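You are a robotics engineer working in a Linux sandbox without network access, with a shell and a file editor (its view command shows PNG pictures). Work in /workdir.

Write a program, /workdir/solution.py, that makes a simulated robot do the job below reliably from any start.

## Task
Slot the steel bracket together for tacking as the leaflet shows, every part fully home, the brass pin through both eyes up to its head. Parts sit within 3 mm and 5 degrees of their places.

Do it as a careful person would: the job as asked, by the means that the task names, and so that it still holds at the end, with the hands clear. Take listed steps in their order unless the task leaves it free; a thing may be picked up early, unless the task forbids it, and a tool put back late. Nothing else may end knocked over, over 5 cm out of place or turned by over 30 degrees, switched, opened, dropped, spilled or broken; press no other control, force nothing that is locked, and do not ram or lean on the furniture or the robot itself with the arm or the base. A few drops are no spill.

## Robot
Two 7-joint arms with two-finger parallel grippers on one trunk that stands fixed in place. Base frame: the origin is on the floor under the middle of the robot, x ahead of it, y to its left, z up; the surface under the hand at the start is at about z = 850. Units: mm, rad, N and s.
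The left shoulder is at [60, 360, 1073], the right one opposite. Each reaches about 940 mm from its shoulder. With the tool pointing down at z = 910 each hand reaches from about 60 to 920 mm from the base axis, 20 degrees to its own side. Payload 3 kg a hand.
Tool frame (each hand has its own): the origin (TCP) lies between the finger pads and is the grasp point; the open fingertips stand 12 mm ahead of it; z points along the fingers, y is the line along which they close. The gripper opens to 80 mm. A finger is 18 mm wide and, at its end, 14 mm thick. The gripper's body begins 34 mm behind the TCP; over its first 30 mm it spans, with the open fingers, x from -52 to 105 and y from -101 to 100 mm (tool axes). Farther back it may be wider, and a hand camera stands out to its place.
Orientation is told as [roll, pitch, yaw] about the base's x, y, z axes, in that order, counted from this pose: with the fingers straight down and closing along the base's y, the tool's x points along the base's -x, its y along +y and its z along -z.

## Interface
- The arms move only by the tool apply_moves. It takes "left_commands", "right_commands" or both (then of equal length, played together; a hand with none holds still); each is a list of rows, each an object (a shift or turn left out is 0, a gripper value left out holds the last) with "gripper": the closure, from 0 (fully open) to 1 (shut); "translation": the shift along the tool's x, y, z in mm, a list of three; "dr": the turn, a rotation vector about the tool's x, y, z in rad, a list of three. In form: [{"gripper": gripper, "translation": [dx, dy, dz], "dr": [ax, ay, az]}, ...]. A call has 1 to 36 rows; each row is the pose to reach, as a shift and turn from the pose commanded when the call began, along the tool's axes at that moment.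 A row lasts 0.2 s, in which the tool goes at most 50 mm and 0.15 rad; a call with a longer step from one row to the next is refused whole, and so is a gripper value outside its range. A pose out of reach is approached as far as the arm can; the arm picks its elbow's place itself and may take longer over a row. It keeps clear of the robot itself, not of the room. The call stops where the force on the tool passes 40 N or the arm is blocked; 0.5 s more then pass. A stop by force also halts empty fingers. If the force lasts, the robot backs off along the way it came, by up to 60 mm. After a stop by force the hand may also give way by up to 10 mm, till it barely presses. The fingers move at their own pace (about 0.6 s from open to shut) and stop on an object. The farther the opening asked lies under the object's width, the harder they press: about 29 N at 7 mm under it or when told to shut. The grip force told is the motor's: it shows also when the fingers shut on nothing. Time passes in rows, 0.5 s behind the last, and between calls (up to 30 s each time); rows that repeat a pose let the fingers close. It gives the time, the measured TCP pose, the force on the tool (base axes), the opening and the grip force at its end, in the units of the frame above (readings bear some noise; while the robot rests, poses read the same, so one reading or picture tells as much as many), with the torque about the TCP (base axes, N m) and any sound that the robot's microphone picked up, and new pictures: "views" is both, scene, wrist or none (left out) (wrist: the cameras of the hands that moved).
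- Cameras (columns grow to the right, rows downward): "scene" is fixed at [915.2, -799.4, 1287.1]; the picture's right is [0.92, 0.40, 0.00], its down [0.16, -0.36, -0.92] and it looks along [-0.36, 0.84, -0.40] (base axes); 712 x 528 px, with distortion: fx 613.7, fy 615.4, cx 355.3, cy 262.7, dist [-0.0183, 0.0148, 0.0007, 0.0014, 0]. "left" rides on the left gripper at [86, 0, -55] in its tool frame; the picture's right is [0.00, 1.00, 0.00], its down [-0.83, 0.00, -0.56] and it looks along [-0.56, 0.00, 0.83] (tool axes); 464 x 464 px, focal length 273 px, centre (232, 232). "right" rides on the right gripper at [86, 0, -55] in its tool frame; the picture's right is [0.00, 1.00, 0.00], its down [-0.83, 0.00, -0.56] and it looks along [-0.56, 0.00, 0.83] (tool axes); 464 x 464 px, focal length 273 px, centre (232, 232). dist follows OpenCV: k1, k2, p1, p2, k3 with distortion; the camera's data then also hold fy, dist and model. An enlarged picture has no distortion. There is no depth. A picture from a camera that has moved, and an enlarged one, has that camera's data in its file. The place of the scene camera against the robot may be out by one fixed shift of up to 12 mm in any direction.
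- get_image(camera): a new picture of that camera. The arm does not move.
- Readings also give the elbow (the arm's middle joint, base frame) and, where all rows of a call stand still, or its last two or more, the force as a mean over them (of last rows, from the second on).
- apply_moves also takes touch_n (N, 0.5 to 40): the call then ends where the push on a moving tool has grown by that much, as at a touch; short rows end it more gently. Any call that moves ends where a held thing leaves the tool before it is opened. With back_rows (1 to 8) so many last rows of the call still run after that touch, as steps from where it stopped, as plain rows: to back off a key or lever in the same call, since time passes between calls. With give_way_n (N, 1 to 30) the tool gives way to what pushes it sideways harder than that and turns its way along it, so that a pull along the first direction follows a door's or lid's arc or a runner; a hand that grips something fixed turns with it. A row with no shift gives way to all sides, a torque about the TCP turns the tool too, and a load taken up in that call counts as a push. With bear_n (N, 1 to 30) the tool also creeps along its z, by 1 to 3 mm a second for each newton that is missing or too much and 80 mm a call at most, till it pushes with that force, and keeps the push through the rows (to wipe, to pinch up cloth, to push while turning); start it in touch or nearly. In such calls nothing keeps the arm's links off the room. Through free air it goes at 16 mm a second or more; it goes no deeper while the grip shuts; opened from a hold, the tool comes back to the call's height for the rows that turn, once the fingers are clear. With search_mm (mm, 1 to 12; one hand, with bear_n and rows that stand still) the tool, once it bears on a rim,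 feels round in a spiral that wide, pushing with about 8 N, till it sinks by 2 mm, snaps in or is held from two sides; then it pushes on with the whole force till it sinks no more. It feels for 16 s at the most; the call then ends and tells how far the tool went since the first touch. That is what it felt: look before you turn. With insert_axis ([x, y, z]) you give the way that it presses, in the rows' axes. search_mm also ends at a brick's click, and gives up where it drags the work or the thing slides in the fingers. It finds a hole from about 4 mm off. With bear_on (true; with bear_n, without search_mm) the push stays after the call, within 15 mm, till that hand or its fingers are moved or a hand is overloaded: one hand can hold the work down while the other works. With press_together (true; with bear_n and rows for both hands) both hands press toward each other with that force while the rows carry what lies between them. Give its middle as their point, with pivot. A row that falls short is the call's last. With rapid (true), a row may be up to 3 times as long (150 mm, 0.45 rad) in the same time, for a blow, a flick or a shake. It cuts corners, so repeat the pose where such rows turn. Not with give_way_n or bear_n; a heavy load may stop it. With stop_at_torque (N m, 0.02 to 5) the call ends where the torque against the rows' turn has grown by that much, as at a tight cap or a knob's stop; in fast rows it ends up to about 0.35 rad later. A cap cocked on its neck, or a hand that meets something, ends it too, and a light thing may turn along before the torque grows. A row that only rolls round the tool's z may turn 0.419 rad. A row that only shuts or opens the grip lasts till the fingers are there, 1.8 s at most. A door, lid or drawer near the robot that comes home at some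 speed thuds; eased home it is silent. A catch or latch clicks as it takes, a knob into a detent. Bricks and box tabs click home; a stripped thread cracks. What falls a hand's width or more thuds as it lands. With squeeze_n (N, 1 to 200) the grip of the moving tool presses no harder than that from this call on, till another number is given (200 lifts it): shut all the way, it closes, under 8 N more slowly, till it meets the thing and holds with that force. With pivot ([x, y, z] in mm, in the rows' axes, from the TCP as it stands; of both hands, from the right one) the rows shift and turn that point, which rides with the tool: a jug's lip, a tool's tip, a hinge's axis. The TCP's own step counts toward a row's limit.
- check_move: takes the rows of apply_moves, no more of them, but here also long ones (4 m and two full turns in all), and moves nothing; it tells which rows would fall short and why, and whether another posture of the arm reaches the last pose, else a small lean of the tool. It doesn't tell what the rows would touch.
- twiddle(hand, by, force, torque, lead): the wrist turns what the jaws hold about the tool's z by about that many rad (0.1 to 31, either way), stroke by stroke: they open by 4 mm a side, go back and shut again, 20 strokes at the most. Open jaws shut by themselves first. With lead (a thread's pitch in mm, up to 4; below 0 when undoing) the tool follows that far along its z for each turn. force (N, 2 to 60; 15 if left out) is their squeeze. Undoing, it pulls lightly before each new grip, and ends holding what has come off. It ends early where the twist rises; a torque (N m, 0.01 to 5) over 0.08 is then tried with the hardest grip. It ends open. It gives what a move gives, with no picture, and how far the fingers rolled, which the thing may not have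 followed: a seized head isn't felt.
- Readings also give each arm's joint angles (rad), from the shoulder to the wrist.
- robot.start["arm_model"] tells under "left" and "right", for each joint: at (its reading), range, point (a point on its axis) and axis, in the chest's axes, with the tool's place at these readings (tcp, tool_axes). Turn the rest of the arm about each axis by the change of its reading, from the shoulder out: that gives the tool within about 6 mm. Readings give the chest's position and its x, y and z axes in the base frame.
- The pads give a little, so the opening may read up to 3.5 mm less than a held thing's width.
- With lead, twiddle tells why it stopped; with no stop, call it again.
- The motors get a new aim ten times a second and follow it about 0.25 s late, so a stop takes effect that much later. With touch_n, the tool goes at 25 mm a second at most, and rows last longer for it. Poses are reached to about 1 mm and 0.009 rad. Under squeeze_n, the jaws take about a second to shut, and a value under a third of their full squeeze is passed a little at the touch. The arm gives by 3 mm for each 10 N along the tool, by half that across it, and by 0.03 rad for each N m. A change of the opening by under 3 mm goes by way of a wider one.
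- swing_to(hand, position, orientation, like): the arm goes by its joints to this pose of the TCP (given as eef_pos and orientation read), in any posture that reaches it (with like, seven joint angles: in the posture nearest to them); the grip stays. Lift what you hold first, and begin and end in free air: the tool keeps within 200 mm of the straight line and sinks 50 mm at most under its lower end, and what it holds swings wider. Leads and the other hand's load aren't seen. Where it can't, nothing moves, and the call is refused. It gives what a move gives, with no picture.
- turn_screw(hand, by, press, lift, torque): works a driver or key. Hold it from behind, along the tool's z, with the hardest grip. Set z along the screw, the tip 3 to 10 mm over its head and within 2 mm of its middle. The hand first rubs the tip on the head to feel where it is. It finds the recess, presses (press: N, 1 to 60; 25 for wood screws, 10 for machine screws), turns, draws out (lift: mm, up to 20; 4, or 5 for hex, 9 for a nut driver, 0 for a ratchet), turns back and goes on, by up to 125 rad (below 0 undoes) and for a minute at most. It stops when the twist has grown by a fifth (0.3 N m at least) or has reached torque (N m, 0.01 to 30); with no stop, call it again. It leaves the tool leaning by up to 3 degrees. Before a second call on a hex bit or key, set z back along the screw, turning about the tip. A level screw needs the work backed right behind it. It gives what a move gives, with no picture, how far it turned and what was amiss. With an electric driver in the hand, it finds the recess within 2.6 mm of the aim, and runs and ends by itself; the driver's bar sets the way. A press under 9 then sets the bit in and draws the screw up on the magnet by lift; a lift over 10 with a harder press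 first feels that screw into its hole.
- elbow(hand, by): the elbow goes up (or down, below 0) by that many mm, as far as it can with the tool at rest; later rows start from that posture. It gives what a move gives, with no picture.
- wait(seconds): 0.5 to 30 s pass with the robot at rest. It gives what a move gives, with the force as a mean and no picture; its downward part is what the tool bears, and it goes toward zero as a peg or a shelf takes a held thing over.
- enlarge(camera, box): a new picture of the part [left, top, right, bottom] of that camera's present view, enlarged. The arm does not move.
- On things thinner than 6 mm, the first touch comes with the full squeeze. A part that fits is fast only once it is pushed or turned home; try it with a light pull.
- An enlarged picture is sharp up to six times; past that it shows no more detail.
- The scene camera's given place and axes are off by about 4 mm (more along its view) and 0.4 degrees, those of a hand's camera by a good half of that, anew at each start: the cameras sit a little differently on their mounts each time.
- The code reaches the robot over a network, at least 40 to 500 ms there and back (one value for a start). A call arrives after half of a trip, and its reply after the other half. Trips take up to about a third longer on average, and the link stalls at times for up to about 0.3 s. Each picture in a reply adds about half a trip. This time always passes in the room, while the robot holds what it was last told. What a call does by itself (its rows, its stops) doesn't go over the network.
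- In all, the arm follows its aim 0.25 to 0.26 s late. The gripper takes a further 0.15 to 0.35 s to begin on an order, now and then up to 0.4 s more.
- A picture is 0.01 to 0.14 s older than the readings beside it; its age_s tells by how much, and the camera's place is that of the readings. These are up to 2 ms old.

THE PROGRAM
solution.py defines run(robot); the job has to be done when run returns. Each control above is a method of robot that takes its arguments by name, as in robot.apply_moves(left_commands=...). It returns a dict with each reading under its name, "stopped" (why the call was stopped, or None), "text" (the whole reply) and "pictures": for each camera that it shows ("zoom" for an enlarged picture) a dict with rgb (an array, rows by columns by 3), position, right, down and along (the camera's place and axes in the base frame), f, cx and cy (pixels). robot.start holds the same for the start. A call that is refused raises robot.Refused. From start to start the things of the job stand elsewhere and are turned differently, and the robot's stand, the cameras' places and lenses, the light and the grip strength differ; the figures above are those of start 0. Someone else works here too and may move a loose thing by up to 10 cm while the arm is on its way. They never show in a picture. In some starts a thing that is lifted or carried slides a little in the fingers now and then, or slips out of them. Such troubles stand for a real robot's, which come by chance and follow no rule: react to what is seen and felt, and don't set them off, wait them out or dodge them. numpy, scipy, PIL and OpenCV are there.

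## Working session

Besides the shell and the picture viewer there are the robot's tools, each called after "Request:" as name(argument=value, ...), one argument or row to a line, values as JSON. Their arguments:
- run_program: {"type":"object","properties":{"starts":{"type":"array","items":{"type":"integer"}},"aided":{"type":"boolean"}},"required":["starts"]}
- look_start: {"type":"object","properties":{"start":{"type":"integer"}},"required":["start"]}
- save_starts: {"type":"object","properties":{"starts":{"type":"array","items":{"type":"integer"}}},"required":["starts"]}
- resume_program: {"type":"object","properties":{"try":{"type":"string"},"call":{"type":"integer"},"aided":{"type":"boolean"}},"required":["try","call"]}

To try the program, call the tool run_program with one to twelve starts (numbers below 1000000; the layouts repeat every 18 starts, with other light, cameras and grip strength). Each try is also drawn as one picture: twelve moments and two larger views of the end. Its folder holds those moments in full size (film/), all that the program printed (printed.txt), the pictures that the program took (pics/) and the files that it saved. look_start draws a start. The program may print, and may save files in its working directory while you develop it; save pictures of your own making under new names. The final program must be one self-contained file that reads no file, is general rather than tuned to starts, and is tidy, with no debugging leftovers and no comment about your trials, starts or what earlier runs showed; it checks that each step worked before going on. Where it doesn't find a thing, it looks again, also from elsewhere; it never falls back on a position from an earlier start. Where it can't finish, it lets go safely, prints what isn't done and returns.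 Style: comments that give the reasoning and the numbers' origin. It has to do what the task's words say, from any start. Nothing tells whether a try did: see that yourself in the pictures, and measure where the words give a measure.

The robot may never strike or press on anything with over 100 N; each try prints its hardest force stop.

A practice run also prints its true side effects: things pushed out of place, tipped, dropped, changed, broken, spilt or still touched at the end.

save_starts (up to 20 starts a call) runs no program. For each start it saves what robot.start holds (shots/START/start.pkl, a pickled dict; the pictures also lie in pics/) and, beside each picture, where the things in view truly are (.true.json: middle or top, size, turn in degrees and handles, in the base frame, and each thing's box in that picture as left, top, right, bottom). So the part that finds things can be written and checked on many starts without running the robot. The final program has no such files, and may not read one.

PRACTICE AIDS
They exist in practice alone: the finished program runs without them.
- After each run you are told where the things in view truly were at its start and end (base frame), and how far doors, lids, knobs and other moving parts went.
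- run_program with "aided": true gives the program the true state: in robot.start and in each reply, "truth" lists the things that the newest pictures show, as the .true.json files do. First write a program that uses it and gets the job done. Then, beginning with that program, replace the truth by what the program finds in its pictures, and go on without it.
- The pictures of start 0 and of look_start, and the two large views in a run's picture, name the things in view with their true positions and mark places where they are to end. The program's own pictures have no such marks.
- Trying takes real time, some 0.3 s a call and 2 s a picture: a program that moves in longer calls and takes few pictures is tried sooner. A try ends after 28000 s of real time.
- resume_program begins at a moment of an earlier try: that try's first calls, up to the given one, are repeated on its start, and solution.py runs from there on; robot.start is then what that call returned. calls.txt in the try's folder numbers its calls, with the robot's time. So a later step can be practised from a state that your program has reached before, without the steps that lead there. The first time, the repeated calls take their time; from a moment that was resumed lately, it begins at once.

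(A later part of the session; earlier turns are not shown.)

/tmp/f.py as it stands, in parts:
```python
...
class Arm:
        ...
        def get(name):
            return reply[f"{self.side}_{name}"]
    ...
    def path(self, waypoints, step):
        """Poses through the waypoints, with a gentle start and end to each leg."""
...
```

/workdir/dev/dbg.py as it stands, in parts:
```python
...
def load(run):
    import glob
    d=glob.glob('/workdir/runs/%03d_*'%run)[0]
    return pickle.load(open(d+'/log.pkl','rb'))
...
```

View /workdir/pics/v.png

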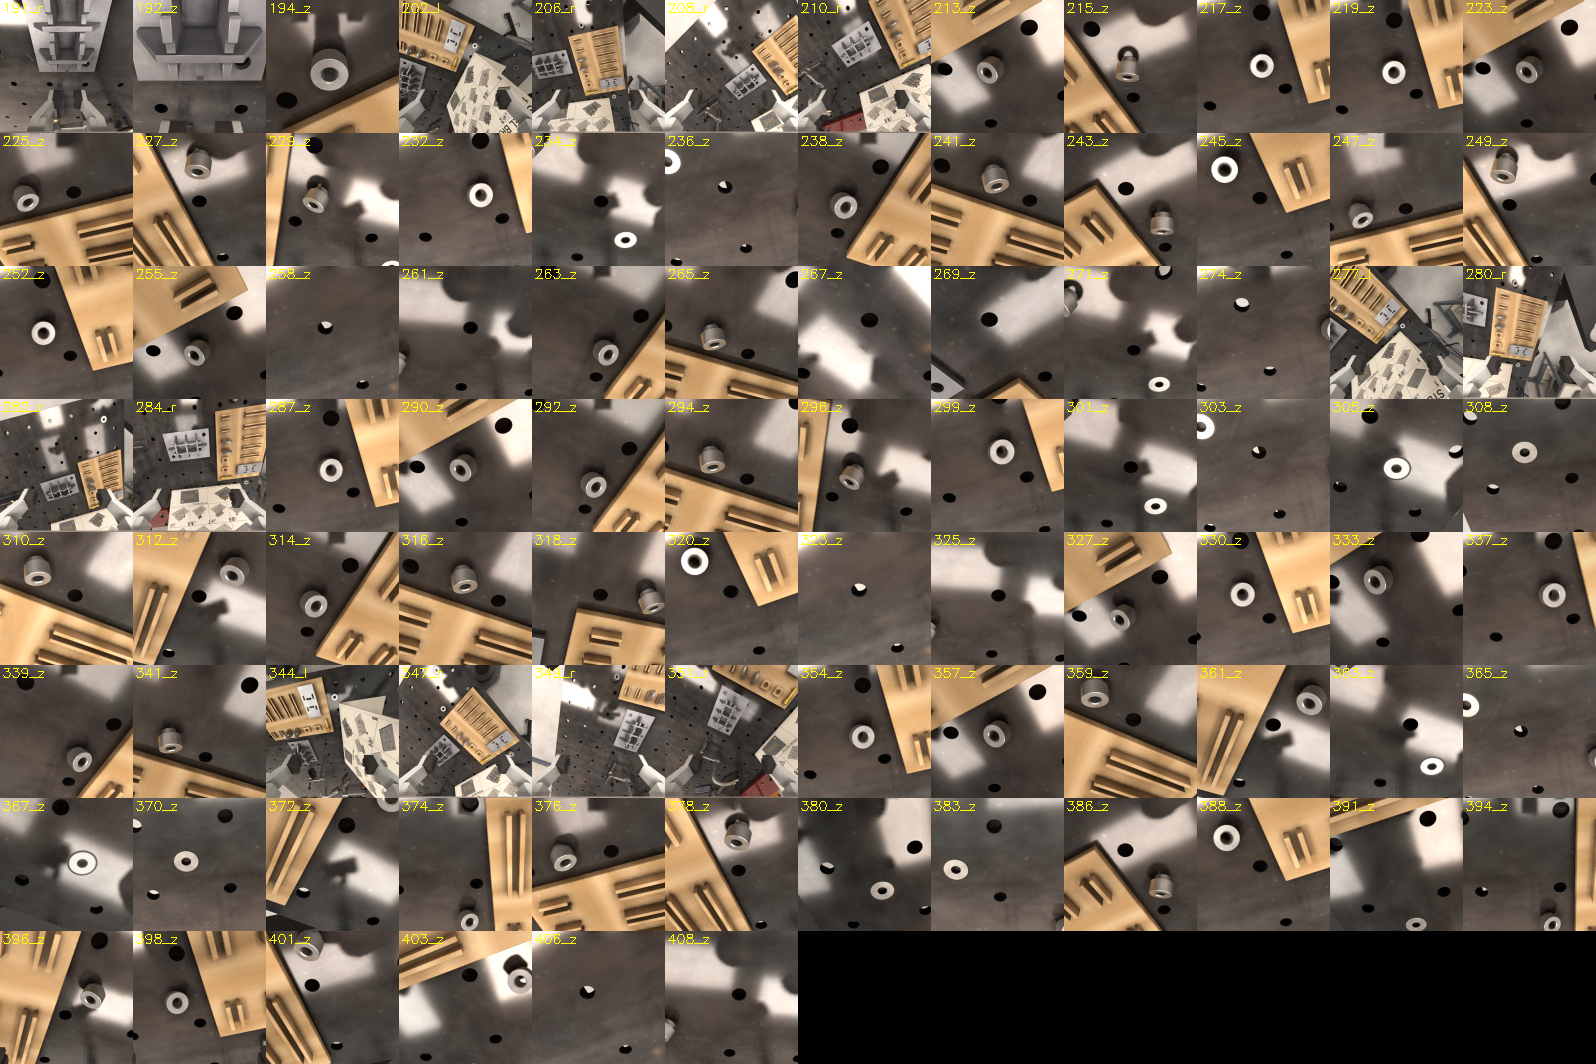

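```bash
cd /workdir/dev; python3 - <<'E'
import glob,cv2,numpy as np,json,os
fs=sorted(glob.glob('/workdir/runs/034_start172/film/*'))
print([os.path.basename(f) for f in fs])
for s in range(162,174):
    fs=sorted(glob.glob(f'/workdir/runs/034_start{s}/pics/*.json')); out=[]
    for f in fs:
        d=json.load(open(f)); p=d.get('position') or d.get('camera',{}).get('position')
        if p and '_left' in f and p[2]>1180 and p[1]>0: out.append(os.path.basename(f)[:3])
    print(s,len(fs),'left high views',out)
E
```

```text
['00_0s.png', '01_46s.png', '02_81s.png', '03_125s.png', '04_156s.png', '05_218s.png', '06_277s.png', '07_391s.png', '08_488s.png', '09_687s.png', '10_824s.png', '11_950s.png']
162 132 left high views ['000', '004']
163 140 left high views ['000', '004', '244']
164 137 left high views ['000', '004']
165 119 left high views ['000', '003']
166 144 left high views ['000', '004', '118']
167 132 left high views ['000', '004']
168 153 left high views ['000', '004', '371']
169 130 left high views ['000', '004']
170 129 left high views ['000', '004', '195']
171 150 left high views ['000', '004', '166']
172 158 left high views ['000', '004', '202', '277', '344']
173 168 left high views ['000', '004', '059', '213']
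```

```bash
cd /workdir/dev; python3 - <<'E'
import glob,cv2,numpy as np,json,os
ims=[cv2.resize(cv2.imread(glob.glob(f'/workdir/runs/034_start172/pics/{n}_*.png')[0]),(400,400)) for n in (194,215,229,243)]
cv2.imwrite('/workdir/pics/boss172.png',np.hstack(ims))
rows=[]
for s,n in [(163,244),(166,118),(168,371),(170,195),(171,166),(173,59),(173,213)]:
    fs=sorted(glob.glob(f'/workdir/runs/034_start{s}/pics/*.png'))
    k=[i for i,f in enumerate(fs) if int(os.path.basename(f)[:3])==n][0]
    sel=fs[k-4:k]+fs[k+4:k+8]
    row=[]
    for f in sel:
        im=cv2.resize(cv2.imread(f),(200,200),interpolation=cv2.INTER_AREA); cv2.putText(im,f'{s}:'+os.path.basename(f)[:5],(2,14),0,.5,(0,255,255)); row.append(im)
    rows.append(np.hstack(row))
cv2.imwrite('/workdir/pics/resurvey034.png',np.vstack(rows))
E
sed -n 168,186p /workdir/runs/034_start172/calls.txt
```

```text
168 360.2 s get_image
169 363.4 s apply_moves
170 367.8 s apply_moves
171 367.9 s get_image
172 370.7 s apply_moves
173 370.8 s get_image
174 373.2 s apply_moves
175 373.3 s get_image
176 390.6 s apply_moves
177 390.6 s enlarge
178 394.5 s apply_moves
179 394.6 s enlarge
180 400.8 s apply_moves
181 400.9 s enlarge
182 406.5 s apply_moves
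183 406.6 s enlarge
184 414.5 s apply_moves
185 415.7 s apply_moves
186 415.8 s enlarge
```

View /workdir/pics/boss172.png

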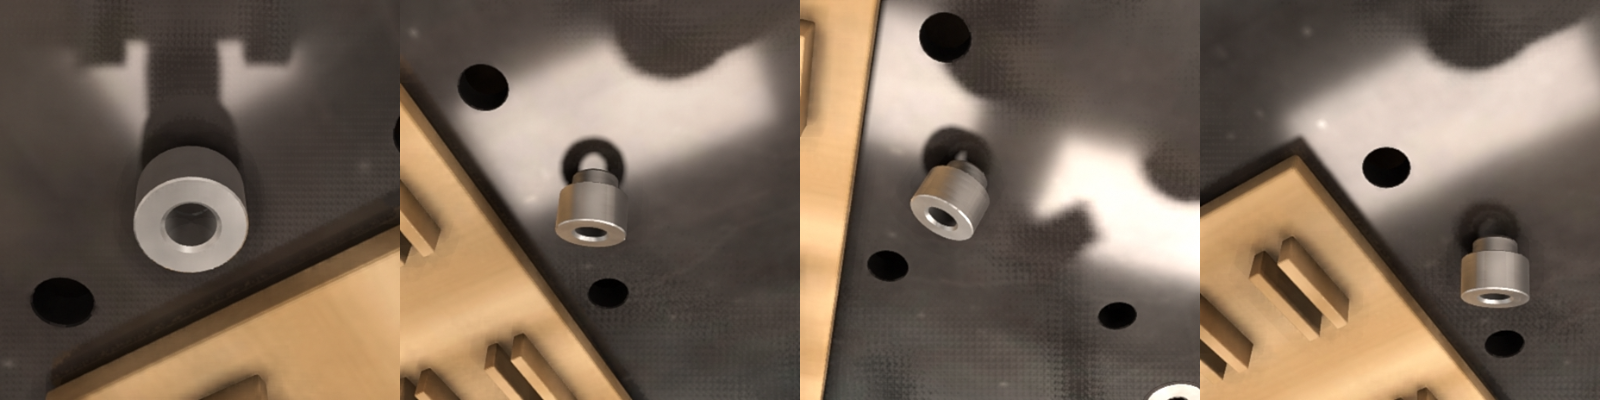

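View /workdir/pics/resurvey034.png

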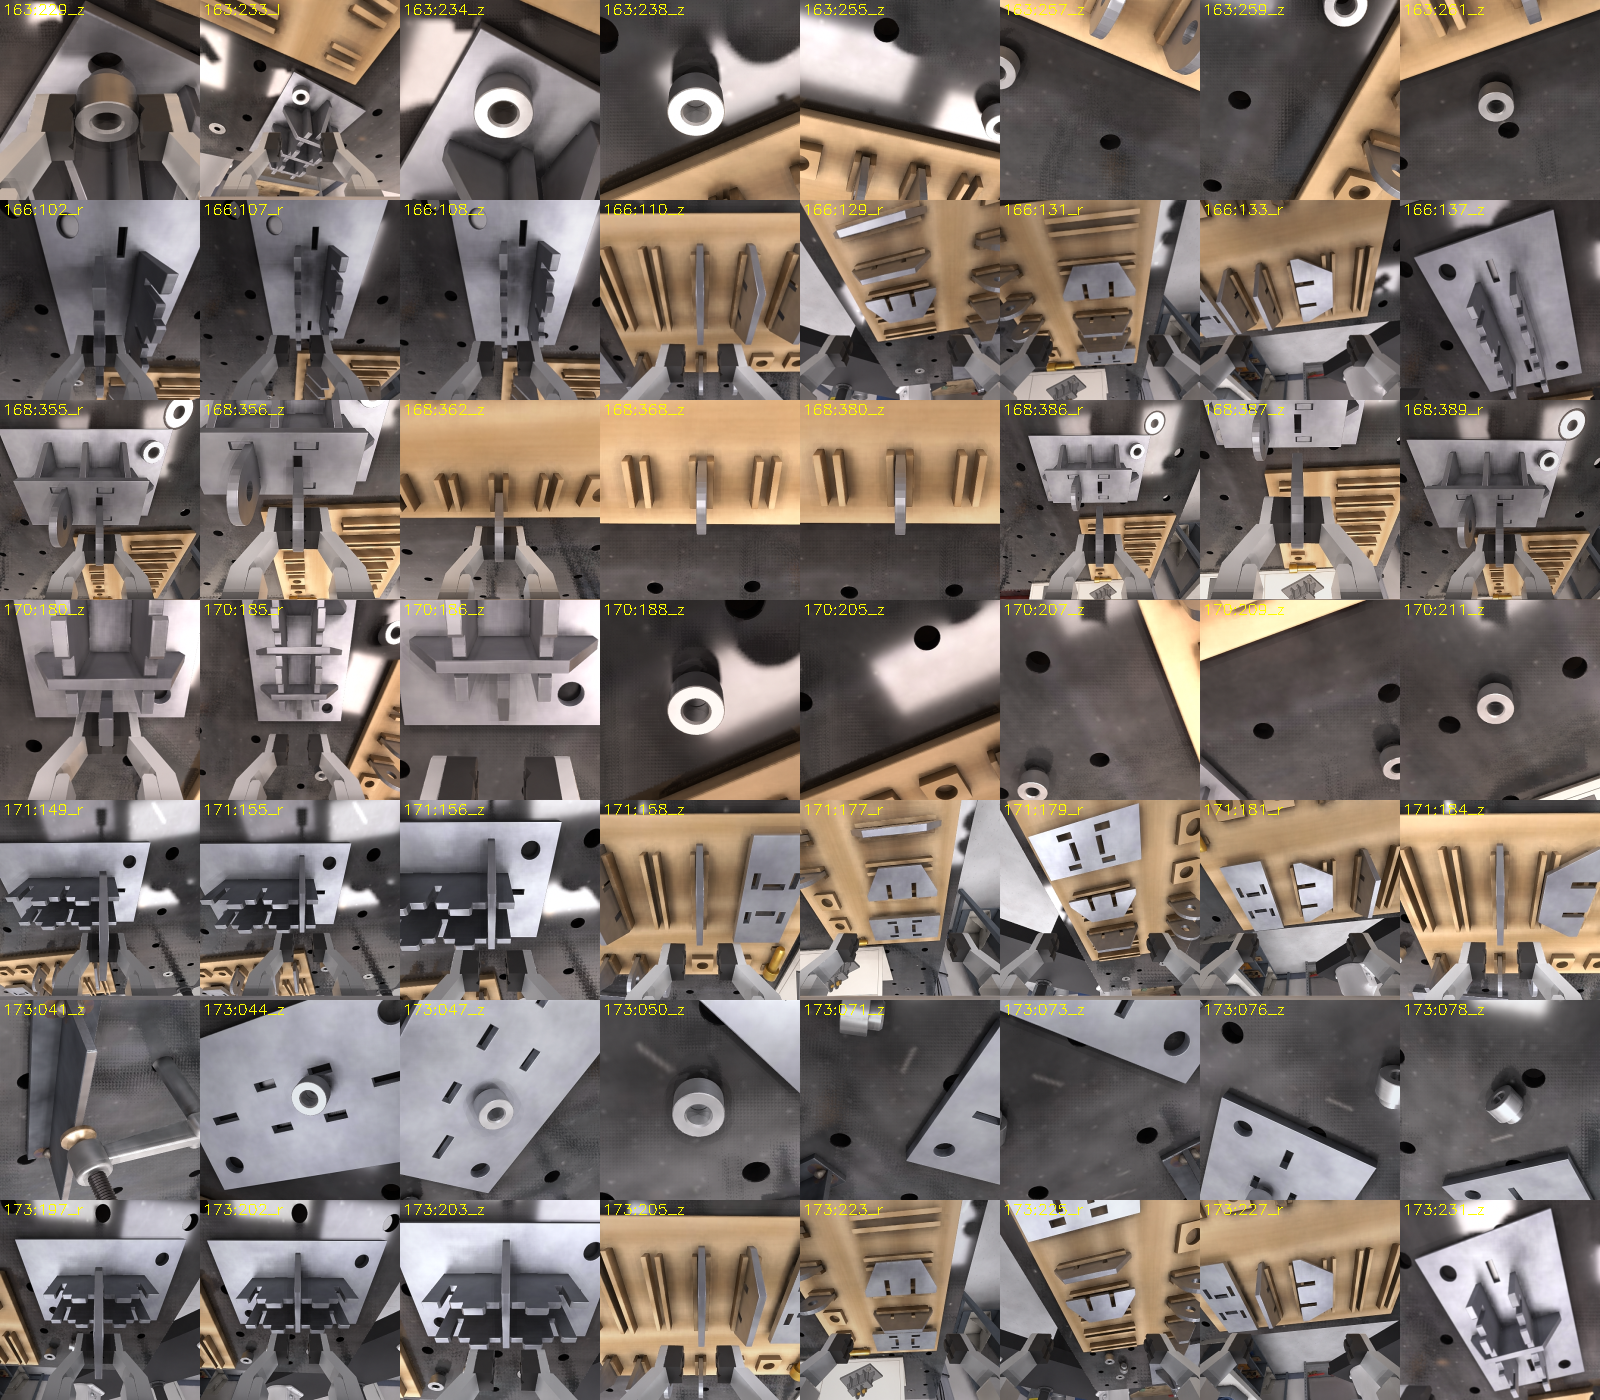

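```bash
cd /workdir; sed -n 156,168p runs/034_start172/calls.txt; grep -n -E "class (Lost|Dropped|Slip|Trouble|Missed|[A-Z][a-zA-Z]*)\b|raise " solution.py | head -70
```

```text
156 332.3 s apply_moves
157 334.9 s apply_moves
158 335.0 s get_image
159 335.3 s enlarge
160 344.0 s apply_moves
161 344.1 s enlarge
162 348.3 s apply_moves
163 349.5 s apply_moves
164 351.5 s apply_moves
165 352.7 s apply_moves
166 356.7 s apply_moves
167 360.1 s apply_moves
168 360.2 s get_image
108:class Prism:
317:class Thing:
368:class View:
395:class Picture(View):
416:class Edges:
712:class Outline:
905:class Trouble(Exception):
909:class Stuck(Exception):
913:class Arm:
1072:            raise Trouble(f"the {self.side} arm cannot be unwound ({refusal})")
1128:class Room:
1481:class Lost(Trouble):
1489:class Bench:
1500:            raise Stuck("it is taking too long")
1587:            raise Trouble(f"the {arm.side} arm cannot rise")
1607:            raise Lost(part)
1609:            raise Trouble(f"the {arm.side} arm did not get there ({stopped})")
1654:            raise Trouble(f"no camera gets near the {thing.kind}")
1668:            raise Lost(self.plate)
1694:            raise Lost(thing)
1739:            raise Trouble("the rack is not to be seen")
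1748:            raise Trouble("the leaflet is not to be seen")
1759:            raise Trouble("the foot plate is not to be seen")
1888:                    raise Trouble(f"a {self.missing()[0]} is not to be seen")
1893:        raise Stuck(reason)
1906:class Job(Bench):
1920:            raise Lost(thing)
1925:            raise Lost(thing)
2005:        raise Trouble(f"the {part.kind} does not go home")
2068:            raise Lost(part)
2070:            raise Lost(part)
2244:        raise Trouble("the plate could not be brought within reach")
2288:            raise Trouble(f"the {part.kind} could not be passed to the other hand")
2394:        raise Lost(part, "lies where no hand gets at it")
2479:            raise Trouble(f"no hand can bring a {kind} to its seat")
2501:                raise Lost(part)
2524:                    raise Stuck(str(new))
```

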